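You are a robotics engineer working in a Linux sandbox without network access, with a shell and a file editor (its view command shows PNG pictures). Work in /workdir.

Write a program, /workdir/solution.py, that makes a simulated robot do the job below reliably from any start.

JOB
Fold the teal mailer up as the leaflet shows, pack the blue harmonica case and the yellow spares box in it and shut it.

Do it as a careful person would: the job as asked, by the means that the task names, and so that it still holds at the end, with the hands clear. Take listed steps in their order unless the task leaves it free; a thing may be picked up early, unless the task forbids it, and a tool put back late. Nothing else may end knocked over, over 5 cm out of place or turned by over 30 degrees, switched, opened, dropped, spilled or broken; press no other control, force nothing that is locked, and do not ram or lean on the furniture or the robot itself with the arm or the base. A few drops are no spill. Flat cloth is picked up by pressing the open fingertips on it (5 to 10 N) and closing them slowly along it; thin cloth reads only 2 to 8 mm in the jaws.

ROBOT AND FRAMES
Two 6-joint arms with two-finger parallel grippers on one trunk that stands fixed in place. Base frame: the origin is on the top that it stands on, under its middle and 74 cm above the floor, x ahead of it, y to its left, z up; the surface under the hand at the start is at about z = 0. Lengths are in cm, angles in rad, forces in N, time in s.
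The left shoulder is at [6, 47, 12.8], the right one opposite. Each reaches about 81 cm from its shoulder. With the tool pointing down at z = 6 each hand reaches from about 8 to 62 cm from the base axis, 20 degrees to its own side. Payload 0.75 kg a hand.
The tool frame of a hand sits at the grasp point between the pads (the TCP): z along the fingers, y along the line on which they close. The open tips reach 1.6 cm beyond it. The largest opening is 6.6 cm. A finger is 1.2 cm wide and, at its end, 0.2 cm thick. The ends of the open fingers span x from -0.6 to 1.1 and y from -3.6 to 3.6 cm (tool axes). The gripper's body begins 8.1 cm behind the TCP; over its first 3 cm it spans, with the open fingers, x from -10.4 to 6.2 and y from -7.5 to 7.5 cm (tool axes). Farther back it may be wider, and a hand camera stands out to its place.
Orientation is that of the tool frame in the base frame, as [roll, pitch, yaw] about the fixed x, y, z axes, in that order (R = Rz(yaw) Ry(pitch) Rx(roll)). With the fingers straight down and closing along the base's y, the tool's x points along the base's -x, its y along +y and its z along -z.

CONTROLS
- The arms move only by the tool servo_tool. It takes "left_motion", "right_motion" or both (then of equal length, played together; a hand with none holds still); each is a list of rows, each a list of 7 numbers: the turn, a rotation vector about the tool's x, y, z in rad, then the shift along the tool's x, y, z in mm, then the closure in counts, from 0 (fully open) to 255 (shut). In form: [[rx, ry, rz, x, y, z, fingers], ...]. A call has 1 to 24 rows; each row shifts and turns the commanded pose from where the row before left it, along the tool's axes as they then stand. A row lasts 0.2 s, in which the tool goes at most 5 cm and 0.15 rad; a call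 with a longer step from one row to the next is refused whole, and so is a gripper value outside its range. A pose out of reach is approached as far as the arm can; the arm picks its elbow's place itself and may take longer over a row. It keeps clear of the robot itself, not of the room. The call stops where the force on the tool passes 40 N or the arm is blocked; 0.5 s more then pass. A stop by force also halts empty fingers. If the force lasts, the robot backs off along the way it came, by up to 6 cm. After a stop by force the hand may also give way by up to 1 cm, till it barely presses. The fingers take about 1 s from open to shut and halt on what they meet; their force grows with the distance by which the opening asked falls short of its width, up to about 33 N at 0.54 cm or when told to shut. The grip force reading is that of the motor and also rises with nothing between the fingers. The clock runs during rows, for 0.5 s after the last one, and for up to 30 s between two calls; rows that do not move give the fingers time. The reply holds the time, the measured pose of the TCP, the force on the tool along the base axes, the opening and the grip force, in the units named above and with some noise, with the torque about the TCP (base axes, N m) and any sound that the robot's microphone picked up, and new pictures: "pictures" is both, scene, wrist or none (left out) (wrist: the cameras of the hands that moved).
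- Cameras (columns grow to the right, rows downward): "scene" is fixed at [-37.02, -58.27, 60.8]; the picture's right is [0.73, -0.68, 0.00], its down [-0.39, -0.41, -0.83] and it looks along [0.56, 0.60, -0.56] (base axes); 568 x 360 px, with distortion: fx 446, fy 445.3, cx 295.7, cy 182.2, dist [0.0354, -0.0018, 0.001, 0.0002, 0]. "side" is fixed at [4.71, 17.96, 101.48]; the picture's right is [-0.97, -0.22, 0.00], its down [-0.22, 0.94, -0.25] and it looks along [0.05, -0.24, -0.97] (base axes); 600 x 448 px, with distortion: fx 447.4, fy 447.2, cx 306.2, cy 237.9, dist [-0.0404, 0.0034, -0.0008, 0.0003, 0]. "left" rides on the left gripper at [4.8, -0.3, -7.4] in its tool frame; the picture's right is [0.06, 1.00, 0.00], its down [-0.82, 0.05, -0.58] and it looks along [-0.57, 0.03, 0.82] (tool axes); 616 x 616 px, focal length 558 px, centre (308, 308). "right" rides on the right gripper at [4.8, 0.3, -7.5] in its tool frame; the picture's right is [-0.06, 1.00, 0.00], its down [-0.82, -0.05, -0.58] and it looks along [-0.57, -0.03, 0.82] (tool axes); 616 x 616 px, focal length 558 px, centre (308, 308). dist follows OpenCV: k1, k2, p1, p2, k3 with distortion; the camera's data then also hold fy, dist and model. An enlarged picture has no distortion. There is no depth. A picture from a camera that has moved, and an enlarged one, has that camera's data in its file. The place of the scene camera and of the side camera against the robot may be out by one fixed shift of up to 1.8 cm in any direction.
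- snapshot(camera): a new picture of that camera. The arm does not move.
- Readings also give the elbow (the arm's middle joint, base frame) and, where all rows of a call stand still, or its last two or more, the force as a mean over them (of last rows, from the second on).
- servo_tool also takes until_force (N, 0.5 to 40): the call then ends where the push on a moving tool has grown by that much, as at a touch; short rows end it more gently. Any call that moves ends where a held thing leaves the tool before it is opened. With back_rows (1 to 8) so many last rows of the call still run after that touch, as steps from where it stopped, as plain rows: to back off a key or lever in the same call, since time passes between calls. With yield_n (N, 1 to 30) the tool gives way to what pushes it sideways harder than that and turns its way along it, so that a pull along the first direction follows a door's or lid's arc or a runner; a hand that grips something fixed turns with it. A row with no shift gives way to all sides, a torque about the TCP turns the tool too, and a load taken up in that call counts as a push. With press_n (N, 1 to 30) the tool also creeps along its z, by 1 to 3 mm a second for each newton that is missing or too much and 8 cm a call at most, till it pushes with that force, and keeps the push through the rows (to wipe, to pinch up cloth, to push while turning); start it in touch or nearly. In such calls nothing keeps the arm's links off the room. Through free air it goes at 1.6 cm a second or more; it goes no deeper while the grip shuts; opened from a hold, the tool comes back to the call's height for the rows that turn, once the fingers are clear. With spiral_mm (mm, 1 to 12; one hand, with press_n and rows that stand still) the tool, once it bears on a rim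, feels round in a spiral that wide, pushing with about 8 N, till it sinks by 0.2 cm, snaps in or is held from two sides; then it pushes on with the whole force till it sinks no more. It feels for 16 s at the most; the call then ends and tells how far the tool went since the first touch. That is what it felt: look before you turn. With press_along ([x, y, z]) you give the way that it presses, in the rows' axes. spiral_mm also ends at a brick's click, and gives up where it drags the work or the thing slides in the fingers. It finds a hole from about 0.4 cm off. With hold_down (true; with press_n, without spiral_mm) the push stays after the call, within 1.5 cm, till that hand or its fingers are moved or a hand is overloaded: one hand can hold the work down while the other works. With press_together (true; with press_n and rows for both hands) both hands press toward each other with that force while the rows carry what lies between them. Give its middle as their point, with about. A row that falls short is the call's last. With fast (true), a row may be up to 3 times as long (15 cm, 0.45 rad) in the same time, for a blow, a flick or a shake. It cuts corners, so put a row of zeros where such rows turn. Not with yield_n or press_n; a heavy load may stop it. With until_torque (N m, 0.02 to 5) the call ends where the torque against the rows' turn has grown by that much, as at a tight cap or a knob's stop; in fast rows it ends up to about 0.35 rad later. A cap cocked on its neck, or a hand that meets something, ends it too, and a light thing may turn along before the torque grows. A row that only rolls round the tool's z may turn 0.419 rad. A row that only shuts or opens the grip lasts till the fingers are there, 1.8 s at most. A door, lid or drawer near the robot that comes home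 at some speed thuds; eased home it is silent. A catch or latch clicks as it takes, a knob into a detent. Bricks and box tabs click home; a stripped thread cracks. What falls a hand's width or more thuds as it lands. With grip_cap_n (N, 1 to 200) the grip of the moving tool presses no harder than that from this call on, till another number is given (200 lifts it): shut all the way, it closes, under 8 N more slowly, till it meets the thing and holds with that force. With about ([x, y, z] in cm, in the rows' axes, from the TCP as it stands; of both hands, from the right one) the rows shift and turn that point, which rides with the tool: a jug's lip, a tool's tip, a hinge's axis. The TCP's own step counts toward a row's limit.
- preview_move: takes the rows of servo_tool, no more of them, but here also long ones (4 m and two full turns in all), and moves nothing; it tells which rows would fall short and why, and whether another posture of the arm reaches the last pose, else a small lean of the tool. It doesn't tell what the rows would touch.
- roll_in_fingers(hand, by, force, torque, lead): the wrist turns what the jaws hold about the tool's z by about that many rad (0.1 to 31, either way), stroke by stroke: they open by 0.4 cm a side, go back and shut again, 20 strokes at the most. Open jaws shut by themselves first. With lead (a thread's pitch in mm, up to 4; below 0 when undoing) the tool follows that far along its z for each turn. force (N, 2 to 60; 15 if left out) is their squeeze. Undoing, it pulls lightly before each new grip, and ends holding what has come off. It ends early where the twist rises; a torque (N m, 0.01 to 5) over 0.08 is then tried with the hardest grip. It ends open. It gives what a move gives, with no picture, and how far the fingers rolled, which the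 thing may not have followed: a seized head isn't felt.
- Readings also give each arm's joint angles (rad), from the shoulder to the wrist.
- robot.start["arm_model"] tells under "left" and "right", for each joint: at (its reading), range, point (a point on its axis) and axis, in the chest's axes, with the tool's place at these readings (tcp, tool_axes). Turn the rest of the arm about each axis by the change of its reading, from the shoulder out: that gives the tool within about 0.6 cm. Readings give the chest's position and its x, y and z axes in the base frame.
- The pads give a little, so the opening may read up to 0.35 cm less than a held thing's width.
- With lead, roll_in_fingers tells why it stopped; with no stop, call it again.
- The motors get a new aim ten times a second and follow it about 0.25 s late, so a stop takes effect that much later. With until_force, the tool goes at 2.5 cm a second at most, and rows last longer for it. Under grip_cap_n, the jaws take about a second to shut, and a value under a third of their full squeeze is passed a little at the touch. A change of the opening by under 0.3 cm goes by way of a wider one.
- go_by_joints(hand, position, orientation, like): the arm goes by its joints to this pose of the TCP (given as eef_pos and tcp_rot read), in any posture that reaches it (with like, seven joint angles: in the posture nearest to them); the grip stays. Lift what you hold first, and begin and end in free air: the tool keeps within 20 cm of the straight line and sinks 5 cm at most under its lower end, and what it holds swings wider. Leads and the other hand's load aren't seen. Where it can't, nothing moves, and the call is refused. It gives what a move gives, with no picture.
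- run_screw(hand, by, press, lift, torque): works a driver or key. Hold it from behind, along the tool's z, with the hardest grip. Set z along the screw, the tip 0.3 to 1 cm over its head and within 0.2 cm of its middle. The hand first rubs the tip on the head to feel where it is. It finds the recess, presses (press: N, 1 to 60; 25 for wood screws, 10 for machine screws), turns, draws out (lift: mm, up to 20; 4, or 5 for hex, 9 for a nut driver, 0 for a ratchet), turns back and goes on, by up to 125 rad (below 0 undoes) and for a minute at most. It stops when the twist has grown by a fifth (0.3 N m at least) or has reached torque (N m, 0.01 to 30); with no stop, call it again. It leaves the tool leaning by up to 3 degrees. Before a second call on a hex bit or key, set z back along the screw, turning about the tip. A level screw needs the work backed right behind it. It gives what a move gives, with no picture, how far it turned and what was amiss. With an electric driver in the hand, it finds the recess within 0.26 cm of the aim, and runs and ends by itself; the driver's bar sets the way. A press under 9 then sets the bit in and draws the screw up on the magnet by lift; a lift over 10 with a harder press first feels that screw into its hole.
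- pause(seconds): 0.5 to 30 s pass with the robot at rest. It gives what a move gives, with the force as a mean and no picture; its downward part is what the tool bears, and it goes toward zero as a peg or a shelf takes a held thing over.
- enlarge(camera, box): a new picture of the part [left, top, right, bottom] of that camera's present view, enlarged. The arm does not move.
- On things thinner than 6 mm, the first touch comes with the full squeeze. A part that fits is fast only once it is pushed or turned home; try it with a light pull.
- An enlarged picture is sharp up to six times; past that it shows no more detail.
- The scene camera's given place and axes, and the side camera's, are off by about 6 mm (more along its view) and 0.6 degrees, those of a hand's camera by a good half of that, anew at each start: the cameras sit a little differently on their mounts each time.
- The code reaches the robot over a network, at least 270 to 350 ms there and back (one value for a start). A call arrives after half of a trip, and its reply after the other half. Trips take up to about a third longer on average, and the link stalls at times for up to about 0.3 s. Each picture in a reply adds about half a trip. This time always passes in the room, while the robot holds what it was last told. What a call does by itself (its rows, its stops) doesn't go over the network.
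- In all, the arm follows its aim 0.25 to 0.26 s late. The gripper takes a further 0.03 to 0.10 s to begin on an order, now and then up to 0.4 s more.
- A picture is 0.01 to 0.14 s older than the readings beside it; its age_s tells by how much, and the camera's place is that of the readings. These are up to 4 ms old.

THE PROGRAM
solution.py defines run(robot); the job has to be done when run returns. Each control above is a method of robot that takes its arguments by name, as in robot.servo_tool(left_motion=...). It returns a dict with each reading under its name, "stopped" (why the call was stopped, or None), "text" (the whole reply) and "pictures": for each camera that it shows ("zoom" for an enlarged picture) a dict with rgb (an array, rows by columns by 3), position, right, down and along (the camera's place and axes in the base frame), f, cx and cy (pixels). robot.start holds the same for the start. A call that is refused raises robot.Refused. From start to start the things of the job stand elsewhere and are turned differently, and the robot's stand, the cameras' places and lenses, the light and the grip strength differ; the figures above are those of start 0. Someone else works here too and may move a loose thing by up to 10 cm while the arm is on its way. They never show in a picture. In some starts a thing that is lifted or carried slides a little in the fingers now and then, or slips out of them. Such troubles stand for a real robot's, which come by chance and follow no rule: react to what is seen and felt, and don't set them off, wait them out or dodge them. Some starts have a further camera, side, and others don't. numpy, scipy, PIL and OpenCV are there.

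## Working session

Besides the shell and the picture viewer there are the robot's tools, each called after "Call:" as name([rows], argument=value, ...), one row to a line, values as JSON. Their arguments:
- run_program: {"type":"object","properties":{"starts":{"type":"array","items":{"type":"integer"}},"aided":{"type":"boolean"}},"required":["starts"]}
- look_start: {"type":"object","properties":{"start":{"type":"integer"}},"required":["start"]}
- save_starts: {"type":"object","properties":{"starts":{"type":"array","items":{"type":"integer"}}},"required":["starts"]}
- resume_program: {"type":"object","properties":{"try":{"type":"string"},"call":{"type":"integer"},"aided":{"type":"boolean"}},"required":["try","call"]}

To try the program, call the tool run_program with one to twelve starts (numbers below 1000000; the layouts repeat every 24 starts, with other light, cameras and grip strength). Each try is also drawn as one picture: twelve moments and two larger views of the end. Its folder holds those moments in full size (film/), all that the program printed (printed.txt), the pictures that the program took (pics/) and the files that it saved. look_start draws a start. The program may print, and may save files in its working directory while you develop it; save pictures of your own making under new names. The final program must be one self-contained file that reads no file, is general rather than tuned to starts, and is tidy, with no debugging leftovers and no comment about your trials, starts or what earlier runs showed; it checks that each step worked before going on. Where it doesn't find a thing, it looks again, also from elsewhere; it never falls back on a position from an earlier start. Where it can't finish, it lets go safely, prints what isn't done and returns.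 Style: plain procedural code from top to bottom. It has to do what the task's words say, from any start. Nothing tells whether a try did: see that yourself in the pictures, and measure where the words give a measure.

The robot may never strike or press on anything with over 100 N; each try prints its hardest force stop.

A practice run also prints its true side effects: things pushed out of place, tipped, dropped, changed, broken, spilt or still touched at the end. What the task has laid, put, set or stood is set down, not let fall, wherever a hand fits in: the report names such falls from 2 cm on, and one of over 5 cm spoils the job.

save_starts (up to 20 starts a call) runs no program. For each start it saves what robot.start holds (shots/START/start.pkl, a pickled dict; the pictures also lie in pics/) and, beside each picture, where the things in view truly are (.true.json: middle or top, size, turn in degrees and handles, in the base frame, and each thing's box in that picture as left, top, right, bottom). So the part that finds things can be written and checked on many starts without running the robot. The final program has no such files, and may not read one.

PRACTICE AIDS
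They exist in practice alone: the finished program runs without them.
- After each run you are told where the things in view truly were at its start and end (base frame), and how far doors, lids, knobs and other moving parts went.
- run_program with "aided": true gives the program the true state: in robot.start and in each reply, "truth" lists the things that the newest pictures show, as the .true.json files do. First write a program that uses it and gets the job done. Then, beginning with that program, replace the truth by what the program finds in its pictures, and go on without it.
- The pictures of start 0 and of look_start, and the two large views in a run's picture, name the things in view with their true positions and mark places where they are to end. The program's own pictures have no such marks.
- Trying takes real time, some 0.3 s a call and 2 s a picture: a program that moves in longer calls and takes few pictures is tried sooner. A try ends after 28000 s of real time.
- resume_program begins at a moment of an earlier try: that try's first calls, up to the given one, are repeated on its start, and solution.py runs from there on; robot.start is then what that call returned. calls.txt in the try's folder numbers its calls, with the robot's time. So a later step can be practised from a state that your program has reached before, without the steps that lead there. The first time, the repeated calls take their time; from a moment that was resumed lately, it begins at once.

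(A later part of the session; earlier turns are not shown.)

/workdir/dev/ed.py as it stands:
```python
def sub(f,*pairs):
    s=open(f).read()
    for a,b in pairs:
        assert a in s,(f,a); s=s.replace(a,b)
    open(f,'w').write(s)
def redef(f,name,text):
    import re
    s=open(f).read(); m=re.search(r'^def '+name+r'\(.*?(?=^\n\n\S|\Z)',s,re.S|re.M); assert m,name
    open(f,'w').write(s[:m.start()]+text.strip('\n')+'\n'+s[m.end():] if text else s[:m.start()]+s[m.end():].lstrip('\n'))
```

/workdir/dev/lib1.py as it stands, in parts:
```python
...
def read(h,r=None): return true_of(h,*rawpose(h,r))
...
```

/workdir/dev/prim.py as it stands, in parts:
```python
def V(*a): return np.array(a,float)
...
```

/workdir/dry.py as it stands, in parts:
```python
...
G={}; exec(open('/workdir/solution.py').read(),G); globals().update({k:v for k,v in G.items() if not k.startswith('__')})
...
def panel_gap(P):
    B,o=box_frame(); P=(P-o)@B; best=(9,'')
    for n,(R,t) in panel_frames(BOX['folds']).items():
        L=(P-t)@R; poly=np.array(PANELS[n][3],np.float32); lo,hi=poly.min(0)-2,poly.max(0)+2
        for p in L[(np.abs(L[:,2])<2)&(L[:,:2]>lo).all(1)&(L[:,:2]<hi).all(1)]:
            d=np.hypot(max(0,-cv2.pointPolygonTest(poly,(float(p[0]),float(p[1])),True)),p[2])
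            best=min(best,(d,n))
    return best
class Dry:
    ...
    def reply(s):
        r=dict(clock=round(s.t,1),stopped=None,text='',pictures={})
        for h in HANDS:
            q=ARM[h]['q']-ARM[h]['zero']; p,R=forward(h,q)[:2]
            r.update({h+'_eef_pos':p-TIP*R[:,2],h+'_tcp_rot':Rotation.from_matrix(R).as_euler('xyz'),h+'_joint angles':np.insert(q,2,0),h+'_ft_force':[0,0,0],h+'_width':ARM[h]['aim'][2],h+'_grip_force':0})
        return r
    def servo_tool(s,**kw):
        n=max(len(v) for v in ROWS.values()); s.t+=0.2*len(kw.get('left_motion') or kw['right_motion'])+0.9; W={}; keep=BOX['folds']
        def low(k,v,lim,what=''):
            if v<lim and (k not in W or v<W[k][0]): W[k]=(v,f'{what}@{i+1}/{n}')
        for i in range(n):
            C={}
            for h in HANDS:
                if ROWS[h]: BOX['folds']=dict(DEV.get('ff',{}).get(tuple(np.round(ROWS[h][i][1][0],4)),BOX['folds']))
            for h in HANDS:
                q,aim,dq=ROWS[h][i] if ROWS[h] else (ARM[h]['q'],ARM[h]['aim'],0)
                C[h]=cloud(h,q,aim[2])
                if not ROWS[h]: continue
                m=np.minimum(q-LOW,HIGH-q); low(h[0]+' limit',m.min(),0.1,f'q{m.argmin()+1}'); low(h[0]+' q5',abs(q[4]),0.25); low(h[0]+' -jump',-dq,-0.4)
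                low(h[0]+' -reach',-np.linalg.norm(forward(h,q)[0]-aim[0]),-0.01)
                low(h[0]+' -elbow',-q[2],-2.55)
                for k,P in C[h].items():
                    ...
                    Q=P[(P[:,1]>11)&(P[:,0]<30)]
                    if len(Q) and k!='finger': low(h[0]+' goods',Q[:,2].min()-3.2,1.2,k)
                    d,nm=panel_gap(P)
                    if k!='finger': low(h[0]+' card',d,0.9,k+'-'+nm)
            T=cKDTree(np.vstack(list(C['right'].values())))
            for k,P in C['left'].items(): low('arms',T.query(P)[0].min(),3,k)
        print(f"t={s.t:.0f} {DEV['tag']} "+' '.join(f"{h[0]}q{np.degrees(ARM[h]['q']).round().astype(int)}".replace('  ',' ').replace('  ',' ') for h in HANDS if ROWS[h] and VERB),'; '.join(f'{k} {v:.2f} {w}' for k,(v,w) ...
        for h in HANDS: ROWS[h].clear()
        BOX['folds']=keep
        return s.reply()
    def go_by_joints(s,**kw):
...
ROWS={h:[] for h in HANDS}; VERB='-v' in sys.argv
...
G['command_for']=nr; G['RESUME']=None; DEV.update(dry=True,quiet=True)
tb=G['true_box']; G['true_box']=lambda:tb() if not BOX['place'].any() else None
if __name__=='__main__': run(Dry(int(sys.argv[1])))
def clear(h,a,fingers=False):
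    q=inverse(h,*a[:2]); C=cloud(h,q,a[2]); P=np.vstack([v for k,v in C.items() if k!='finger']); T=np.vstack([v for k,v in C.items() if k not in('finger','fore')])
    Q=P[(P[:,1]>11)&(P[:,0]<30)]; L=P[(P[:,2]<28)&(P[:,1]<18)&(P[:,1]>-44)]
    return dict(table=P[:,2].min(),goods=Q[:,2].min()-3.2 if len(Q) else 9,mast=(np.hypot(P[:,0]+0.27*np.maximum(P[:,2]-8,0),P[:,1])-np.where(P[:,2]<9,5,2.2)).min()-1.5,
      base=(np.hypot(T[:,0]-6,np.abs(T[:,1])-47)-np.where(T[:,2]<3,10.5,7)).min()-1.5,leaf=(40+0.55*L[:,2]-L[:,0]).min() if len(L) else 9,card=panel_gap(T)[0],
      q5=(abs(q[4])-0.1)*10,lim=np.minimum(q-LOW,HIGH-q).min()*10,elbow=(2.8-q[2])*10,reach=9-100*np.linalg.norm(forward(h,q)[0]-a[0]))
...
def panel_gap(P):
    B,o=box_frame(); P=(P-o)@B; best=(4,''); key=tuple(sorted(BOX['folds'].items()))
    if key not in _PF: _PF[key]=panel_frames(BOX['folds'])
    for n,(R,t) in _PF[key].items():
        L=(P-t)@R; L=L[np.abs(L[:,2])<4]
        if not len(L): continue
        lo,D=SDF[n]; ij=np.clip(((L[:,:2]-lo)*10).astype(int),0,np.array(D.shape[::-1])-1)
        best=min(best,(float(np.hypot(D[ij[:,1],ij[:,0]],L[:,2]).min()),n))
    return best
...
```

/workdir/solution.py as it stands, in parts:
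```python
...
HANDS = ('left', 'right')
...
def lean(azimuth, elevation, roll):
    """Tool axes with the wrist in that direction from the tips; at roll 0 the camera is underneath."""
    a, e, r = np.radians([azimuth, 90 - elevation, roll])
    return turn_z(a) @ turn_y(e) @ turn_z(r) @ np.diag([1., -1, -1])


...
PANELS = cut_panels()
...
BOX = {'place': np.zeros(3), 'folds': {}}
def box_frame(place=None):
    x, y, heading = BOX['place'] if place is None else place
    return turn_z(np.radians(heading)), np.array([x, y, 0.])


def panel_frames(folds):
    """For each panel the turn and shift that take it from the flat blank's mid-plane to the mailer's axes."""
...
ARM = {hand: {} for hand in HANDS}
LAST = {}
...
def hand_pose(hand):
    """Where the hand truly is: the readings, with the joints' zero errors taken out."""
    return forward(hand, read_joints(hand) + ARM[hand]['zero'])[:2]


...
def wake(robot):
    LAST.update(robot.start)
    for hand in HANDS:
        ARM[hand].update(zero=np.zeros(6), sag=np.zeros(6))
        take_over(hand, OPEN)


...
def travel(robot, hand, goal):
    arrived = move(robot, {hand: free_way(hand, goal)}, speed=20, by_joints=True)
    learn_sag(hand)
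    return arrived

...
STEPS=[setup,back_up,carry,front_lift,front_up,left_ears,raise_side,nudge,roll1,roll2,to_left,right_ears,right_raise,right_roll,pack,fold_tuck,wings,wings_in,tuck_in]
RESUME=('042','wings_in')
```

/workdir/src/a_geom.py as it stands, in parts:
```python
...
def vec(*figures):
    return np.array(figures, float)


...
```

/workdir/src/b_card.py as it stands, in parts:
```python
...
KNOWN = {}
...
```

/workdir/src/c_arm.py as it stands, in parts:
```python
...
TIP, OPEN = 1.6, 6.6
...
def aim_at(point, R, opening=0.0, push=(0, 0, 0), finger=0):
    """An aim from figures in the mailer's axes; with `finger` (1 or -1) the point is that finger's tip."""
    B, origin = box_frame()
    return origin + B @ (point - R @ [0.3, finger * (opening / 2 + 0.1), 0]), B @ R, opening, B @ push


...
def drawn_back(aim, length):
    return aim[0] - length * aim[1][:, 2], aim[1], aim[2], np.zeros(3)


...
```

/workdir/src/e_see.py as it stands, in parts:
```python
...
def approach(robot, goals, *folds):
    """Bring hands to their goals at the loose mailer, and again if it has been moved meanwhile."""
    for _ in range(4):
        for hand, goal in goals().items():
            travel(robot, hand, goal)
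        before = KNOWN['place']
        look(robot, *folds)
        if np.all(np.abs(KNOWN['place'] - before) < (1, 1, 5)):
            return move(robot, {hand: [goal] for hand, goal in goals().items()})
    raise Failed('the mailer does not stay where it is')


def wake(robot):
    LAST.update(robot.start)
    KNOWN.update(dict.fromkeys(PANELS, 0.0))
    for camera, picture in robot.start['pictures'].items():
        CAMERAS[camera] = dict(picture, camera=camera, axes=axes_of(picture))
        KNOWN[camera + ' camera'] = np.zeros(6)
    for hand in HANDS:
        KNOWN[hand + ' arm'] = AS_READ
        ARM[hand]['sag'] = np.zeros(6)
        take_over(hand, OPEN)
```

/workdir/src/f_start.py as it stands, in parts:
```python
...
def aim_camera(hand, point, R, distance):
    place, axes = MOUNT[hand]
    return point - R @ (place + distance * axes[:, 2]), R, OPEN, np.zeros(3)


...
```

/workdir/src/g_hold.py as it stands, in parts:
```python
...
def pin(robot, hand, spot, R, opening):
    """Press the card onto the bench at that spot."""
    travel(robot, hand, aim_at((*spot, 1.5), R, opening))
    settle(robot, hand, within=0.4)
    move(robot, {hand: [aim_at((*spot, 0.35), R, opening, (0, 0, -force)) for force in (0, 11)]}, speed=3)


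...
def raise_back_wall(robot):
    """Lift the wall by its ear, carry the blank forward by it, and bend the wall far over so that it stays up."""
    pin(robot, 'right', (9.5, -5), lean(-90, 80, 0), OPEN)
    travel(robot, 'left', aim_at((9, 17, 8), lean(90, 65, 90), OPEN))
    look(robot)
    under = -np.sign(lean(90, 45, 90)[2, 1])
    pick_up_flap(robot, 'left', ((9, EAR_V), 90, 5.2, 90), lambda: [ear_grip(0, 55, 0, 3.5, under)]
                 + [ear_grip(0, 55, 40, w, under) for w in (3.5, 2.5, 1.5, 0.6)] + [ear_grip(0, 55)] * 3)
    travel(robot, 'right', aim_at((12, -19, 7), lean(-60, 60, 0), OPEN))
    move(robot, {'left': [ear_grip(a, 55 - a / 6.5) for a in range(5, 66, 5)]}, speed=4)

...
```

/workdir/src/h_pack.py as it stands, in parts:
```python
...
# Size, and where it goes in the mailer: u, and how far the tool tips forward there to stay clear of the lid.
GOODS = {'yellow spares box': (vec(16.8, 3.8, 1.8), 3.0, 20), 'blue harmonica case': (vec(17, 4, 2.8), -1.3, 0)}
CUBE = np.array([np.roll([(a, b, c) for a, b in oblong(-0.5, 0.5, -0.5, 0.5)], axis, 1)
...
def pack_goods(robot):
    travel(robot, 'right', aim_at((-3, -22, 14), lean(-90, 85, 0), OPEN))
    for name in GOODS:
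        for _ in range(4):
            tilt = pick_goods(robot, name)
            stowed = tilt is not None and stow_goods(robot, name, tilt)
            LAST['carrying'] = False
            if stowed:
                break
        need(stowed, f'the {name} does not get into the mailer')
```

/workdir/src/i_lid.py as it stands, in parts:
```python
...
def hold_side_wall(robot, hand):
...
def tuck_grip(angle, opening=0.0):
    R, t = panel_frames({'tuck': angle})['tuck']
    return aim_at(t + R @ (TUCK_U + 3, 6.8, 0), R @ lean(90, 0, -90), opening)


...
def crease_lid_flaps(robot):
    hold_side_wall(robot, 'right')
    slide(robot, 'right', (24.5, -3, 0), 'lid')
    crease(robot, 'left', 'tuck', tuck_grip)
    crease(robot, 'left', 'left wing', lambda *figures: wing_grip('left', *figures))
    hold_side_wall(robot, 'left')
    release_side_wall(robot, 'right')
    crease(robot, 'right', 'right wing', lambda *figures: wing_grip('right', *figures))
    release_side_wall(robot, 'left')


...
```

```bash
cd /workdir && cat > dev/harness.py <<'E'

# ---- development harness
import pickle, copy, sys, traceback, time
np.set_printoptions(precision=2, suppress=True, linewidth=200)
TRUTH={}; LOG=[]; DEV={}
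TN={'back wall':'back','front wall':'front','lid':'lid','tuck flap':'tuck'}
for s_ in HANDS:
    for a_,b_ in (('back ear',)*2,('front ear',)*2,('lid wing','wing'),('outer wall','outer'),('wall top','top'),('inner wall','inner')): TN[f'{s_} {a_}']=f'{s_} {b_}'
SHORT=lambda n:''.join(w[0] for w in n.split()).upper()
f1=lambda v,d=1:' '.join(f'{x:.{d}f}' for x in v)
def true_state():
    k={n:TRUTH['teal mailer '+a]['now'] for a,n in TN.items() if 'teal mailer '+a in TRUTH}
    if 'teal mailer' in TRUTH: t=TRUTH['teal mailer']; k['place']=vec(*t['centre'][:2],t['yaw']+90.); k['tilt']=(t['tilt'],t['centre'][2])
    for n in GOODS:
        if n in TRUTH: k[n]=vec(*TRUTH[n]['centre'],TRUTH[n]['yaw'],TRUTH[n]['tilt'] or 0)
    return k
def where():
    st=[fr for fr in traceback.extract_stack() if fr.name not in ('play','move','<listcomp>','<dictcomp>','<lambda>','call','where','run','main','<module>','look','wrapped') and fr.filename==where.__code__.co_filename]
    return '/'.join(fr.name for fr in st[-2:])+f':{st[-1].lineno}' if st else ''
def slim(v):
    v={k:x for k,x in v.items() if k not in ('teal','bare','votes')}
    v['rgb']=cv2.imencode('.jpg',v['rgb'],[cv2.IMWRITE_JPEG_QUALITY,95,cv2.IMWRITE_JPEG_SAMPLING_FACTOR,cv2.IMWRITE_JPEG_SAMPLING_FACTOR_444])[1]; return v
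class Logged:
    def __init__(s,robot,n=0): s.r=robot; s.start=robot.start; s.Refused=robot.Refused; s.n=n
    def __getattr__(s,name):
        f=getattr(s.r,name)
        def call(**kw):
            DEV['tag']=tag=where(); s.n+=1
            try: r=f(**kw)
            except s.Refused as e: print(s.n,tag,'REFUSED',e); raise
            if r.get('pictures'):
                TRUTH.update({t['name']:t for t in r.get('truth',[])}); return r
            TRUTH.clear(); LAST.update(r)
            LOG.append(dict(n=s.n,tag=tag,r=r,known=dict(KNOWN),arm=copy.deepcopy(ARM),kw=kw))
            line=f"{s.n} t={r.get('clock')} {tag}"; B,c=box_frame(KNOWN.get('place',(0,0,0)))
            for h in HANDS:
                if h+'_motion' in kw or kw.get('hand')==h:
                    p,R=hand_pose(h); e=B.T@(p-ARM[h]['aim'][0]); p=B.T@(p+0.3*R[:,0]-c)
                    line+=f" | {h[0]} {f1(p,1)} e {f1(e*10,0)} F {f1(r[h+'_ft_force'],0)} w {r[h+'_width']:.2f}"
            line+=' '+' '.join(l for l in r['text'].split('\n') if not l.startswith(('left_','right_','chest','clock','stops so far','left joints','right joints')))
            if not DEV.get('quiet'): print(line)
            return r
        return call
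def watch(name,report):
    f=globals()[name]
    def wrapped(*a):
        before=dict(KNOWN); out=f(*a); T=true_state(); tag=where()
        LOG.append(dict(fit=name,tag=tag,before=before,after=dict(KNOWN),truth=T,out=out,aims={h:ARM[h]['aim'] for h in HANDS},args=[[slim(v) for v in x] if isinstance(x,list) and isinstance(x[0],dict) else x for x in a]))
        print(f'SEE{len(LOG)-1}',tag,report(a,out,T,before)); return out
    globals()[name]=wrapped
def card_report(a,out,T,before):
    s=('' if out else 'BAD ')+f"[{f1(KNOWN['place'])}] d {f1(KNOWN['place']-before['place'])}"+(f" err {f1(KNOWN['place']-T['place'])}" if 'place' in T else '')+f" fit {f1(DEV['fit'],0)}"
    if 'tilt' in T and (T['tilt'][0] or T['tilt'][1]>0.25): s+=f" TILT{T['tilt']}"
    for n in PANELS:
        if len(a)>1 and n in a[1] or n in T and abs(T[n]-KNOWN[n])>6 and not n.endswith(('top','inner')): s+=f" {SHORT(n)}={KNOWN[n]:.0f}/{T.get(n,np.nan):.0f}"
    if len(a)==1: s+=''.join(f"\n  CAL {h} {KNOWN[h+' arm']*np.repeat((57.3,1),(6,3))} {KNOWN[h+' camera']*np.repeat((1,57.3),3)}" for h in HANDS)
    return s
def goods_report(a,out,T,before):
    t=T.get(a[0]); s=f"{a[0][:6]} [{f1(out[0])}] area {out[1]:.0f}"
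    if t is not None:
        s+=f" err {f1(out[0][:2]-t[:2])} {(out[0][2]-t[3]+90)%180-90:.0f} z {t[2]} tilt {t[4]}"
        if 'place' in T: B,o=box_frame(T['place']); s+=f" inbox {f1((t[:3]-o)@B)}"
    return s
def _fit_edges(*a,f=fit_edges): DEV['fit']=f(*a); return DEV['fit']
fit_edges=_fit_edges
watch('fit_card',card_report); watch('calibrate',card_report); watch('fit_goods',goods_report)
def run(robot):
    robot=Logged(robot); first=0
    if RESUME:
        e=[e for e in pickle.load(open(f'/workdir/runs/{RESUME[0]}/log.pkl','rb')) if e.get('mark')==RESUME[1]][-1]
        for k,v in e['state'].items(): globals()[k].update(v)
        LAST.update(robot.start); robot.n=e['n']; LOG.append(e); first=[f.__name__ for _,f in STEPS].index(RESUME[1])+1
    else:
        wake(robot)
        if NOSIDE: CAMERAS.pop('side',None)
    try:
        for _,f in STEPS[first:]:
            f(robot)
            LOG.append(dict(mark=f.__name__,n=robot.n,state=copy.deepcopy({k:globals()[k] for k in ('ARM','KNOWN','CAMERAS')})))
            print(f'=== mark {f.__name__} at call {robot.n}')
            if f.__name__==UNTIL: break
    except Exception as e: print('FAILED',e); traceback.print_exc(file=sys.stdout)
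    finally:
        if not DEV.get('dry'): pickle.dump(LOG,open('log.pkl','wb')); print('\n'*3000)
E
cat > mk.sh <<'E'
#!/bin/bash
# usage: [UNTIL=step] [NOSIDE=1] mk.sh [run_startN mark]
cd /workdir; (cat src/*.py dev/harness.py; if [ -n "$1" ]; then echo "RESUME=('$1','$2')"; else echo "RESUME=None"; fi; echo "UNTIL='$UNTIL'; NOSIDE=${NOSIDE:-0}") > solution.py
[ -n "$1" ] && grep -H "mark $2 " runs/$1/printed.txt; python3 -c "compile(open('solution.py').read(),'s','exec')"
E
python3 - <<'E'
exec(open('dev/ed.py').read())
s=open('dry.py').read()
s=s.replace("q=ARM[h]['q']-ARM[h]['zero']; p,R","q=ARM[h]['q']; p,R").replace("h+'_width':ARM[h]['aim'][2]","h+'_width':ARM[h]['aim'][2] or (3.9 if 'pry' in DEV['tag'] or 'goods' in DEV['tag'] else 0.84)")
s=s.replace("panel_frames(BOX['folds'])","panel_frames(BOX['folds'])").replace("BOX['folds']=dict(DEV.get('ff',{}).get(tuple(np.round(ROWS[h][i][1][0],4)),BOX['folds']))","BOX['folds']=dict(BOX['folds'],**FF.get(tuple(np.round(ROWS[h][i][1][0],4)),{}))")
s=s.replace("        BOX['folds']=keep\n        return s.reply()","        return s.reply()").replace("BOX['place']","KNOWN['place']").replace("DEV.get('ff',{})","FF")
s=s.replace("key=tuple(sorted(BOX['folds'].items()))","key=tuple(float(BOX['folds'].get(n,KNOWN[n])) for n in PANELS)")
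i=s.index("tb=G['true_box']"); j=s.index("def clear(")
s=s[:i]+'''BOX={'folds':{}}; FF={}; V=vec; RECENT=[{}]
def _pf(folds,f=G['panel_frames']):
    if folds: RECENT[0]=folds
    return f(folds)
def _aim(*a,f=G['aim_at'],**k):
    r=f(*a,**k)
    if RECENT[0] and 'push' in sys._getframe(1).f_code.co_name+'push'*(sys._getframe(1).f_code.co_name=='<lambda>'): RECENT[0]={n:max(x,KNOWN[n]) for n,x in RECENT[0].items()}
    FF[tuple(np.round(r[0],4))]=RECENT[0]; RECENT[0]={}; return r
def _look(robot,*f): BOX['folds']={}; LAST['views']=[]; return True
def _blank(views): t=TR['teal mailer']; KNOWN['place']=vec(*t['centre'][:2],t['yaw']+90); return True
def _goods(name,views,guesses): return guesses[0],50
def _search(robot,name):
    travel(robot,'left',aim_camera('left',vec(9,22,0),lean(10,105,0),33)); return vec(*TR[name]['centre'][:2],TR[name]['yaw'])
TR={}
G.update(panel_frames=_pf,aim_at=_aim,look=_look,search_blank=_blank,calibrate=lambda v:print('views',len(v)) or True,take_view=lambda *a:0,fit_goods=_goods,search_goods=_search)
def dry_run(n,only=None):
    d=Dry(n); TR.update({t['name']:t for t in d.start['truth']}); G['UNTIL']=only; run(d)
wake(Dry(0))
'''+s[j:]+"\nif __name__=='__main__': dry_run(int(sys.argv[1]),(sys.argv[2:] or [0])[0])\n"
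open('dry.py','w').write(s)
E
./mk.sh; time python3 dry.py 9 | cut -c1-200
```

```text
FAILED 'place'
Traceback (most recent call last):
  File "<string>", line 1374, in run
  File "<string>", line 737, in find_mailer
  File "<string>", line 704, in park
  File "<string>", line 452, in travel
  File "<string>", line 422, in free_way
  File "<string>", line 127, in box_frame
KeyError: 'place'
real	0m0.736s
user	0m0.601s
sys	0m0.158s
```

```bash
cd /workdir && sed -i "s/KNOWN.update(dict.fromkeys(PANELS, 0.0))/KNOWN.update(dict.fromkeys(PANELS, 0.0), place=np.zeros(3))/" src/e_see.py && ./mk.sh; time python3 dry.py 9 | cut -c1-200
```

```text
views 15
=== mark find_mailer at call 20
FAILED The truth value of an array with more than one element is ambiguous. Use a.any() or a.all()
Traceback (most recent call last):
  File "<string>", line 1374, in run
  File "<string>", line 818, in square_up
  File "<string>", line 666, in approach
  File "<string>", line 818, in <lambda>
  File "/workdir/dry.py", line 83, in _aim
    if RECENT[0] and 'push' in sys._getframe(1).f_code.co_name+'push'*(sys._getframe(1).f_code.co_name=='<lambda>'): RECENT[0]={n:max(x,KNOWN[n]) for n,x in RECENT[0].items()}
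                                                                                                                                  ~~~^^^^^^^^^^^^
ValueError: The truth value of an array with more than one element is ambiguous. Use a.any() or a.all()
real	0m2.017s
user	0m2.163s
sys	0m0.051s
```

```bash
cd /workdir && sed -i "s/    if folds: RECENT\[0\]=folds/    if folds and 'place' not in folds: RECENT[0]=folds/" dry.py; time python3 dry.py 9 | cut -c1-200
```

```text
views 15
=== mark find_mailer at call 20
=== mark square_up at call 25
t=88 pry/travel:452  arms 1.97 rail@5/5
t=90 pick_up_flap/pry:787  arms 2.34 rail@1/1
t=91 pick_up_flap/pry:789  arms 1.51 rail@4/4
t=93 pick_up_flap/pry:790  arms 1.66 rail@1/5
t=96 pick_up_flap/pry:794  arms 0.36 rail@6/8
t=97 pick_up_flap/pry:795  arms 0.69 rail@1/2
t=100 raise_back_wall/pick_up_flap:802  arms 1.43 rail@1/9
t=114 raise_back_wall:842  l mast 2.44 cam@13/13
t=119 raise_back_wall:845  l leaflet 1.44 rail@20/20
=== mark raise_back_wall at call 52
t=146 raise_front_wall:879  l card 0.41 block-left wing@7/9
t=147 raise_front_wall:881  l card 0.57 body-left wing@1/4
t=162 raise_front_wall/pry:794  arms 2.42 block@6/8
t=163 raise_front_wall/pry:795  arms 2.12 block@1/2
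t=164 pin/travel:451  l card 0.30 body-left wing@3/3; arms 2.10 block@2/3
=== mark raise_front_wall at call 70
t=207 fold_ear/travel:452  l card 0.77 block-left wing@11/11
t=213 build_left_wall/fold_ear:927  l card 0.38 block-left wing@16/24; l -jump -0.47 @19/24
t=215 build_left_wall/fold_ear:929  l card 0.49 block-left wing@7/9; l -jump -0.48 @6/9
t=220 fold_ear/travel:452  l mast 1.64 cam@17/17
t=224 build_left_wall/fold_ear:927  l mast 1.64 cam@1/19; l card 0.73 block-left wing@17/19
t=227 build_left_wall/fold_ear:929  l card 0.78 block-left wing@1/7
=== mark build_left_wall at call 109
t=294 build_right_wall/slide:767  l card 0.88 cam-left wing@6/11
t=309 build_right_wall/fold_ear:927  r card 0.82 cam-right front ear@22/22
t=314 fold_ear/travel:452  r -elbow -2.64 @8/10
t=320 build_right_wall/fold_ear:927  r -elbow -2.57 @1/23
t=337 lift_side/pick_up_flap:802  r -elbow -2.57 @8/8
t=341 lift_side/pick_up_flap:805  r -elbow -2.56 @1/14
t=354 build_right_wall/slide:767  l card 0.04 cam-lid@2/3
t=359 roll_side/travel:452  r base 1.65 body@26/28; r -elbow -2.66 @28/28
t=367 build_right_wall/roll_side:988  r -elbow -2.63 @1/26
=== mark build_right_wall at call 144
t=400 pack_goods/pick_goods:1102  l -elbow -2.63 @5/5
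t=401 pack_goods/pick_goods:1104  l -elbow -2.63 @1/4
t=403 pack_goods/pick_goods:1106  l -elbow -2.59 @1/5
t=408 pack_goods/stow_goods:1119  arms 0.39 block@3/3
t=410 pack_goods/stow_goods:1122  arms 0.60 block@1/9; l card 0.13 rail-lid@9/9
t=412 pack_goods/stow_goods:1125  l card 0.04 rail-lid@1/3
t=414 pack_goods/stow_goods:1127  l card 0.17 rail-lid@1/4
t=417 pack_goods/stow_goods:1128  l card 0.47 rail-lid@1/10; arms 0.64 block@10/10
t=421 pick_goods/travel:452  arms 2.04 block@1/18
t=445 pack_goods/stow_goods:1119  arms 0.39 block@3/3
t=447 pack_goods/stow_goods:1122  arms 0.92 block@1/8; l card 0.69 rail-lid@8/8
t=449 pack_goods/stow_goods:1125  l card 0.19 rail-lid@3/3
t=450 pack_goods/stow_goods:1127  l card 0.19 rail-lid@1/4
t=453 pack_goods/stow_goods:1128  l card 0.51 rail-lid@1/8; arms 0.64 block@8/8
=== mark pack_goods at call 169
t=459 approach/travel:452  arms 0.22 finger@27/27; r base 1.76 rail@8/27
t=461 hold_side_wall/approach:671  arms 0.22 finger@1/1
t=463 crease_lid_flaps/hold_side_wall:1157  arms 0.40 finger@1/4
t=465 crease_lid_flaps/hold_side_wall:1159  arms 1.51 finger@1/4
t=466 crease_lid_flaps/slide:767  arms 1.51 finger@1/1
t=471 crease/travel:452  arms 2.92 block@1/38
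t=484 crease_lid_flaps/crease:1188  l card 0.30 rail-left wing@20/28
t=488 crease_lid_flaps/crease:1189  l card 0.32 rail-left wing@1/8
=== mark crease_lid_flaps at call 203
t=575 lead_wings_in:1231  r -elbow -2.57 @5/5
=== mark lead_wings_in at call 212
t=589 shut_lid:1252  r card 0.39 rail-lid@4/4
t=595 shut_lid:1254  l card 0.04 rail-tuck@21/24
t=601 shut_lid:1256  l card 0.00 rail-tuck@12/24
t=602 shut_lid:1257  l card 0.03 rail-tuck@1/5
=== mark shut_lid at call 222
real	0m31.221s
user	0m31.149s
sys	0m0.096s
```

```bash
cd /workdir && python3 - <<'E'
exec(open('dev/ed.py').read())
sub('src/g_hold.py',("pin(robot, 'right', (9.5, -5), lean(-90, 80, 0), OPEN)","pin(robot, 'right', (9.5, -5), lean(-90, 65, 0), OPEN)"))
sub('src/h_pack.py',("3.0, 20)","3.15, 22)"),("-1.3, 0)}","-1.1, 0)}"),("aim_at((-3, -22, 14), lean(-90, 85, 0), OPEN)","aim_at((3, -25, 9), lean(-90, 70, 0), OPEN)"))
sub('src/i_lid.py',("    hold_side_wall(robot, 'right')\n","    travel(robot, 'left', drawn_back(tuck_grip(0, 5), 7))\n    hold_side_wall(robot, 'right')\n"))
E
./mk.sh; cat > /tmp/s.py <<'E'
import dry,sys
from dry import *
for n in range(int(sys.argv[1]),24,2):
    print('#',n); dry_run(n,'square_up')
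    KNOWN.update({k:90 for k in PANELS if k not in('floor','lid','tuck','left wing','right wing')},place=V(24.5,-3,0),back=84)
    r=Logged(Dry(n))
    for name in GOODS: print(name[:4],G['pick_goods'](r,name)) 
E
(python3 - 0 < /tmp/s.py > /tmp/o0 & python3 - 1 < /tmp/s.py > /tmp/o1; wait); cat /tmp/o0 /tmp/o1 | grep -vE "mark|views 16|^(yell|blue) 0|[0-9]  [lr] -elbow -2.[567][0-9] @[0-9/]*$" | cut -c1-150 | sed 's/^t=[0-9]* //' | head -120
```

```text
# 0
blue -12
# 2
blue 12
# 4
blue -12
# 6
find_mailer/travel:452  r base 2.36 rail@15/23
# 8
blue -12
# 10
# 12
blue -12
# 14
find_mailer/travel:452  r base 2.86 rail@16/22
blue -12
# 16
find_mailer/travel:452  r base 2.98 rail@16/23
blue -12
# 18
yell -12
# 20
# 22
find_mailer/travel:452  r base 2.97 body@11/11
park/travel:452  r base 2.90 body@1/34
# 1
# 3
# 5
find_mailer/travel:452  r -jump -0.48 @8/8
find_mailer/travel:452  r -jump -0.45 @1/12
blue -12
# 7
# 9
views 15
# 11
yell -12
# 13
# 15
# 17
# 19
pick_goods/travel:452  l base -0.72 rail@36/36; l -elbow -2.63 @36/36
pick_goods:1102  l -elbow -2.74 @5/5; l base -0.72 rail@2/5
pick_goods:1104  l -elbow -2.74 @1/4; l base -0.72 rail@1/4
pick_goods:1106  l -elbow -2.69 @1/5; l base -0.72 rail@1/5
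blue -12
# 21
pick_goods/travel:452  l -elbow -2.58 @5/5; l base 2.82 rail@5/5
pick_goods:1102  l -elbow -2.68 @5/5; l base 2.82 rail@1/5
pick_goods:1104  l -elbow -2.68 @1/4; l base 2.82 rail@1/4
pick_goods:1106  l -elbow -2.64 @1/5; l base 2.82 rail@4/5
yell -12
# 23
find_mailer/travel:452  r base 2.81 rail@16/23
```

Call:
run_program(starts=[9,2,6,22], aided=true)

```text
start 9: the program ran to its end; ended at 260 s after 130 calls; force stops 1, the hardest at 45 N; side effects: harp mailer left side is still touched; picture: runs/045_start9/film.png
truly, at the start (base frame, cm): teal mailer middle [12.3, -14.1, 0.2], turned -93.0 degrees; blue harmonica case middle [12.8, 26.3, 1.8], turned -109.0 degrees; teal mailer inside top [12.7, -14.2, 0.3], turned -93.0 degrees; yellow spares box middle [6.0, 28.7, 1.3], turned -109.0 degrees; teal mailer left lid wing middle [31.2, -3.1, 0.2], turned to 0.0 degrees (shut 90.0, open 0.0); teal mailer lid middle [30.7, -15.0, 0.2], turned to -0.0 degrees (shut 90.0, open 0.0); teal mailer tuck flap middle [39.5, -15.5, 0.2], turned to -0.0 degrees (shut 90.0, open 0.0); teal mailer left back ear middle [22.0, -2.1, 0.2], turned to 0.0 degrees (shut 90.0, open 0.0); mailer leaflet middle [55.9, -16.1, 13.3], turned -106.0 degrees; teal mailer back wall middle [21.6, -14.6, 0.2], turned to -0.0 degrees (shut 90.0, open 0.0); teal mailer right lid wing middle [30.1, -26.9, 0.2], turned to 0.0 degrees (shut 90.0, open 0.0); teal mailer left outer wall middle [13.0, -0.2, 0.2], turned to -0.0 degrees (shut 90.0, open 0.0); teal mailer right back ear middle [20.8, -27.1, 0.2], turned to 0.0 degrees (shut 90.0, open 0.0); teal mailer left wall top middle [13.2, 3.8, 0.2], turned to 0.0 degrees (shut 90.0, open 0.0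); teal mailer left inner wall middle [13.4, 7.7, 0.2], turned to 0.0 degrees (shut 90.0, open 0.0); red patch lead middle [41.2, 24.2, 0.3]
truly, at the end (base frame, cm): teal mailer middle [21.7, -16.8, 0.2], turned -86.0 degrees; blue harmonica case middle [12.8, 26.3, 1.8], turned -109.0 degrees; teal mailer inside top [22.1, -16.8, 0.3], turned -86.0 degrees; yellow spares box middle [6.0, 28.7, 1.3], turned -109.0 degrees; teal mailer left back ear middle [27.1, -3.9, 3.6], turned to -9.6 degrees (shut 90.0, open 0.0); teal mailer left wall top middle [20.3, 1.1, 0.1], turned to 0.9 degrees (shut 90.0, open 0.0); teal mailer left outer wall middle [20.6, -2.9, 0.1], turned to -0.1 degrees (shut 90.0, open 0.0); teal mailer left inner wall middle [20.1, 5.0, 0.2], turned to 0.0 degrees (shut 90.0, open 0.0); teal mailer right front ear middle [13.6, -30.0, 0.7], turned to 1.2 degrees (shut 90.0, open 0.0); teal mailer front wall middle [12.5, -17.5, 0.7], turned to 8.8 degrees (shut 90.0, open 0.0); teal mailer right outer wall middle [22.8, -30.8, 0.2], turned to -0.0 degrees (shut 90.0, open 0.0); teal mailer left lid wing middle [27.6, -4.5, 12.8], turned to -5.4 degrees (shut 90.0, open 0.0); teal mailer back wall middle [27.6, -16.4, 3.8], turned to 86.0 degrees (shut 90.0, open 0.0); teal mailer right back ear middle [29.2, -28.7, 3.6], turned to -15.7 degrees (shut 90.0, open 0.0); teal mailer right wall top middle [23.1, -34.8, 0.2], turned to 0.2 degrees (shut 90.0, open 0.0); teal mailer left front ear middle [11.7, -5.0, 0.7], turned to 0.1 degrees (shut 90.0, open 0.0)
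truly, parts that move: teal mailer left lid wing turns from 90 (shut) to 0 (open) degrees: 0 at the start, -5.4 to 0.1 on the way, -5.4 at the end; teal mailer lid turns from 90 (shut) to 0 (open) degrees: -0 at the start, -0.1 to 1.6 on the way, 0.2 at the end; teal mailer tuck flap turns from 90 (shut) to 0 (open) degrees: -0 at the start, -0 to -0 on the way, -0 at the end; teal mailer left back ear turns from 90 (shut) to 0 (open) degrees: 0 at the start, -44.4 to 52.7 on the way, -9.6 at the end; teal mailer back wall turns from 90 (shut) to 0 (open) degrees: -0 at the start, -0.2 to 150.3 on the way, 86 at the end; teal mailer right lid wing turns from 90 (shut) to 0 (open) degrees: 0 at the start, 0 to 0.3 on the way, 0.3 at the end; teal mailer left outer wall turns from 90 (shut) to 0 (open) degrees: -0 at the start, -0.1 to 1.3 on the way, -0.1 at the end; teal mailer right back ear turns from 90 (shut) to 0 (open) degrees: 0 at the start, -35.6 to 0.3 on the way, -15.7 at the end

start 2: the program ran to its end; ended at 448 s after 225 calls; force stops 2, the hardest at 59 N; side effects: harp mailer front is still touched; harp mailer left side is still touched; harp mailer left inner is still touched; harp mailer does not stay where it was left; picture: runs/045_start2/film.png
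truly, at the start (base frame, cm): teal mailer middle [5.2, -18.7, 0.2], turned -89.0 degrees; blue harmonica case middle [18.2, 23.7, 1.8], turned -1.0 degrees; teal mailer inside top [5.6, -18.7, 0.3], turned -89.0 degrees; yellow spares box middle [18.0, 16.5, 1.3], turned -1.0 degrees; teal mailer left lid wing middle [23.5, -6.7, 0.2], turned to 0.0 degrees (shut 90.0, open 0.0); red patch lead middle [41.2, 24.2, 0.3]; goods tray middle [18.1, 20.1, 0.6], turned -91.0 degrees; red plug middle [50.9, 21.8, 0.6], turned -90.0 degrees; teal mailer tuck flap middle [32.4, -18.5, 0.2], turned to -0.0 degrees (shut 90.0, open 0.0); teal mailer lid middle [23.7, -18.6, 0.2], turned to -0.0 degrees (shut 90.0, open 0.0); teal mailer right lid wing middle [23.7, -30.5, 0.2], turned to 0.0 degrees (shut 90.0, open 0.0); teal mailer left back ear middle [14.3, -6.1, 0.2], turned to 0.0 degrees (shut 90.0, open 0.0); red plug middle [50.9, 26.4, 0.6], turned -90.0 degrees; teal mailer back wall middle [14.5, -18.6, 0.2], turned to -0.0 degrees (shut 90.0, open 0.0); mailer leaflet middle [55.6, -17.2, 13.3], turned -79.0 degrees; teal mailer right back ear middle [14.5, -31.2, 0.2], turned to 0.0 degrees (shut 90.0, open 0.0)
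truly, at the end (base frame, cm): teal mailer middle [23.0, -15.4, 0.6], turned -88.0 degrees; blue harmonica case middle [18.2, 23.8, 1.8], turned -1.0 degrees; teal mailer inside top [23.4, -15.4, 0.7], turned -88.0 degrees; yellow spares box middle [18.0, 16.6, 1.3], turned -1.0 degrees; teal mailer left inner wall middle [22.8, -7.1, 5.1], turned to 113.1 degrees (shut 90.0, open 0.0); teal mailer left outer wall middle [22.7, -5.0, 4.1], turned to 89.5 degrees (shut 90.0, open 0.0); teal mailer left front ear middle [19.5, -5.5, 4.1], turned to 91.2 degrees (shut 90.0, open 0.0); teal mailer left wall top middle [22.8, -5.1, 8.0], turned to 38.9 degrees (shut 90.0, open 0.0); teal mailer left back ear middle [27.3, -5.2, 4.5], turned to 89.2 degrees (shut 90.0, open 0.0); teal mailer right front ear middle [17.6, -28.0, 4.4], turned to -1.0 degrees (shut 90.0, open 0.0); teal mailer front wall middle [17.3, -15.5, 4.3], turned to 87.9 degrees (shut 90.0, open 0.0); teal mailer right outer wall middle [23.4, -29.4, 0.8], turned to 0.2 degrees (shut 90.0, open 0.0); teal mailer left lid wing middle [29.9, -3.8, 12.7], turned to 44.4 degrees (shut 90.0, open 0.0); teal mailer back wall middle [30.0, -15.1, 3.8], turned to 69.0 degrees (shut 90.0, open 0.0); teal mailer right wall top middle [23.5, -33.4, 0.9], turned to 0.1 degrees (shut 90.0, open 0.0); teal mailer right back ear middle [31.0, -27.5, 3.6], turned to -17.7 degrees (shut 90.0, open 0.0)
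truly, parts that move: teal mailer left lid wing turns from 90 (shut) to 0 (open) degrees: 0 at the start, 0 to 44.6 on the way, 44.4 at the end; teal mailer tuck flap turns from 90 (shut) to 0 (open) degrees: -0 at the start, -0 to -0 on the way, -0 at the end; teal mailer lid turns from 90 (shut) to 0 (open) degrees: -0 at the start, -0 to 35.1 on the way, 13.8 at the end; teal mailer right lid wing turns from 90 (shut) to 0 (open) degrees: 0 at the start, 0 to 0.4 on the way, 0.3 at the end; teal mailer left back ear turns from 90 (shut) to 0 (open) degrees: 0 at the start, -45.3 to 141.4 on the way, 89.2 at the end; teal mailer back wall turns from 90 (shut) to 0 (open) degrees: -0 at the start, -0 to 151.9 on the way, 69 at the end; teal mailer right back ear turns from 90 (shut) to 0 (open) degrees: 0 at the start, -43.3 to 0.3 on the way, -17.7 at the end; teal mailer left inner wall turns from 90 (shut) to 0 (open) degrees: 0 at the start, -0.1 to 117.5 on the way, 113.1 at the end

start 6: the program ran to its end; ended at 111 s after 66 calls; force stops 1, the hardest at 40 N; side effects: harp mailer is still touched; picture: runs/045_start6/film.png
truly, at the start (base frame, cm): teal mailer middle [12.6, -20.5, 0.2], turned -127.0 degrees; blue harmonica case middle [8.1, 26.2, 1.8], turned -1.0 degrees; teal mailer inside top [12.9, -20.8, 0.3], turned -127.0 degrees; yellow spares box middle [7.9, 19.0, 1.3], turned -1.0 degrees; teal mailer left inner wall middle [25.8, -3.1, 0.2], turned to 0.0 degrees (shut 90.0, open 0.0); teal mailer left wall top middle [23.4, -6.2, 0.2], turned to 0.0 degrees (shut 90.0, open 0.0); teal mailer left outer wall middle [21.0, -9.4, 0.2], turned to -0.0 degrees (shut 90.0, open 0.0); teal mailer left front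 ear middle [12.8, -5.0, 0.2], turned to -0.0 degrees (shut 90.0, open 0.0); teal mailer left back ear middle [27.4, -16.1, 0.2], turned to 0.0 degrees (shut 90.0, open 0.0); teal mailer left lid wing middle [34.4, -22.1, 0.2], turned to 0.0 degrees (shut 90.0, open 0.0); teal mailer lid middle [27.2, -31.7, 0.2], turned to -0.0 degrees (shut 90.0, open 0.0); teal mailer tuck flap middle [34.2, -37.0, 0.2], turned to -0.0 degrees (shut 90.0, open 0.0); teal mailer back wall middle [20.0, -26.1, 0.2], turned to -0.0 degrees (shut 90.0, open 0.0); mailer leaflet middle [55.6, -11.4, 13.3], turned -94.0 degrees; red patch lead middle [41.2, 24.2, 0.3]; teal mailer right lid wing middle [20.0, -41.1, 0.2], turned to 0.0 degrees (shut 90.0, open 0.0)
truly, at the end (base frame, cm): teal mailer middle [10.6, -14.9, 0.2], turned -121.0 degrees; blue harmonica case middle [8.1, 26.2, 1.8], turned -1.0 degrees; teal mailer inside top [10.9, -15.1, 0.3], turned -121.0 degrees; yellow spares box middle [7.9, 19.0, 1.3], turned -1.0 degrees; teal mailer back wall middle [18.6, -19.6, 0.2], turned to 0.0 degrees (shut 90.0, open 0.0); teal mailer front wall middle [2.6, -10.1, 0.2], turned to 0.0 degrees (shut 90.0, open 0.0); teal mailer right outer wall middle [3.4, -26.9, 0.2], turned to 0.0 degrees (shut 90.0, open 0.0); teal mailer right back ear middle [12.1, -30.3, 0.2], turned to 0.3 degrees (shut 90.0, open 0.0); teal mailer left outer wall middle [17.7, -2.8, 0.2], turned to 0.0 degrees (shut 90.0, open 0.0); teal mailer left back ear middle [24.8, -8.8, 0.2], turned to 0.2 degrees (shut 90.0, open 0.0); teal mailer lid middle [26.4, -24.3, 0.2], turned to -0.0 degrees (shut 90.0, open 0.0); teal mailer right front ear middle [-3.7, -21.0, 0.2], turned to 0.0 degrees (shut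 90.0, open 0.0); teal mailer left front ear middle [9.1, 0.6, 0.2], turned to 0.0 degrees (shut 90.0, open 0.0); teal mailer right wall top middle [1.4, -30.3, 0.2], turned to 0.0 degrees (shut 90.0, open 0.0); teal mailer left wall top middle [19.7, 0.6, 0.2], turned to 0.0 degrees (shut 90.0, open 0.0); teal mailer right lid wing middle [20.3, -34.5, 0.2], turned to 0.3 degrees (shut 90.0, open 0.0)
truly, parts that move: teal mailer left inner wall turns from 90 (shut) to 0 (open) degrees: 0 at the start, 0 to 0 on the way, 0 at the end; teal mailer left wall top turns from 90 (shut) to 0 (open) degrees: 0 at the start, 0 to 0 on the way, 0 at the end; teal mailer left outer wall turns from 90 (shut) to 0 (open) degrees: -0 at the start, -0 to -0 on the way, 0 at the end; teal mailer left front ear turns from 90 (shut) to 0 (open) degrees: -0 at the start, -0 to -0 on the way, 0 at the end; teal mailer left back ear turns from 90 (shut) to 0 (open) degrees: 0 at the start, 0 to 0.2 on the way, 0.2 at the end; teal mailer left lid wing turns from 90 (shut) to 0 (open) degrees: 0 at the start, 0 to 0.2 on the way, 0.2 at the end; teal mailer lid turns from 90 (shut) to 0 (open) degrees: -0 at the start, -0 to 0.1 on the way, -0 at the end; teal mailer tuck flap turns from 90 (shut) to 0 (open) degrees: -0 at the start, -0 to -0 on the way, -0 at the end

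start 22: the program ran to its end; ended at 253 s after 117 calls; force stops 0; side effects: none; picture: runs/045_start22/film.png
truly, at the start (base frame, cm): teal mailer middle [2.3, -19.6, 0.2], turned -67.0 degrees; blue harmonica case middle [6.5, 27.7, 1.8], turned -61.0 degrees; teal mailer inside top [2.7, -19.5, 0.3], turned -67.0 degrees; yellow spares box middle [0.1, 24.3, 1.3], turned -61.0 degrees; red t-shirt middle [34.7, 43.3, 4.8], its own corners (two of the hem, then the upper outer ends) [[34.0, 52.7, 0.7], [36.7, 42.3, 0.6], [21.8, 51.3, 1.6], [40.7, 50.2, 0.5]], the middle of its top edge [31.5, 32.2, 0.8], 12% lying open; white tub middle [32.5, 42.5, 4.3], turned -90.0 degrees; blue plug middle [45.9, -52.8, 0.6], turned -90.0 degrees; blue patch lead middle [36.2, -55.1, 0.3]; blue plug middle [45.9, -57.4, 0.6], turned -90.0 degrees; trackball ball middle [22.4, -55.5, 3.1], turned 96.0 degrees; small white dish middle [22.4, -55.5, 1.0], turned -84.0 degrees; red plug middle [45.9, 26.4, 0.6], turned -90.0 degrees; red patch lead middle [36.2, 24.2, 0.3]; green t-shirt middle [31.9, -73.9, 5.0], its own corners (two of the hem, then the upper outer ends) [[27.6, -83.7, 0.6], [29.5, -80.5, 0.5], [35.9, -83.5, 3.4], [34.4, -83.5, 0.8]], the middle of its top edge [34.0, -68.0, 8.3], 13% lying open; red plug middle [45.9, 21.8, 0.6], turned -90.0 degrees; white tub middle [32.5, -73.5, 4.3], turned -90.0 degrees
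truly, at the end (base frame, cm): teal mailer middle [2.3, -19.6, 0.2], turned -67.0 degrees; blue harmonica case middle [6.5, 27.7, 1.8], turned -61.0 degrees; teal mailer inside top [2.7, -19.5, 0.3], turned -67.0 degrees; yellow spares box middle [0.1, 24.3, 1.3], turned -61.0 degrees; red patch lead middle [36.2, 24.2, 0.3]; teal mailer right lid wing middle [23.9, -23.4, 0.2], turned to 0.0 degrees (shut 90.0, open 0.0); teal mailer right back ear middle [15.6, -27.6, 0.2], turned to 0.0 degrees (shut 90.0, open 0.0); trackball ball middle [22.4, -55.5, 3.1], turned 96.0 degrees; teal mailer right inner wall middle [10.9, -39.8, 0.2], turned to 0.0 degrees (shut 90.0, open 0.0); teal mailer right wall top middle [9.3, -36.2, 0.2], turned to 0.0 degrees (shut 90.0, open 0.0); small white dish middle [22.4, -55.5, 1.0], turned -84.0 degrees; red plug middle [45.9, 21.8, 0.6], turned -90.0 degrees; blue patch lead middle [36.2, -55.1, 0.3]; teal mailer right outer wall middle [7.8, -32.5, 0.2], turned to -0.0 degrees (shut 90.0, open 0.0); red plug middle [45.9, 26.4, 0.6], turned -90.0 degrees; red t-shirt middle [34.7, 43.3, 4.8], its own corners (two of the hem, then the upper outer ends) [[34.0, 52.7, 0.7], [36.7, 42.3, 0.6], [21.8, 51.3, 1.6], [40.7, 50.2, 0.5]], the middle of its top edge [31.5, 32.2, 0.8], 12% lying open
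truly, parts that move: teal mailer left lid wing turns from 90 (shut) to 0 (open) degrees: 0 at the start, 0 to 0 on the way, 0 at the end; teal mailer right lid wing turns from 90 (shut) to 0 (open) degrees: 0 at the start, 0 to 0 on the way, 0 at the end; teal mailer right back ear turns from 90 (shut) to 0 (open) degrees: 0 at the start, 0 to 0 on the way, 0 at the end; teal mailer right inner wall turns from 90 (shut) to 0 (open) degrees: 0 at the start, 0 to 0 on the way, 0 at the end; teal mailer right wall top turns from 90 (shut) to 0 (open) degrees: 0 at the start, 0 to 0 on the way, 0 at the end; teal mailer right outer wall turns from 90 (shut) to 0 (open) degrees: -0 at the start, -0 to -0 on the way, -0 at the end; teal mailer back wall turns from 90 (shut) to 0 (open) degrees: -0 at the start, -0 to -0 on the way, -0 at the end; teal mailer front wall turns from 90 (shut) to 0 (open) degrees: 0 at the start, 0 to 0 on the way, 0 at the end
```

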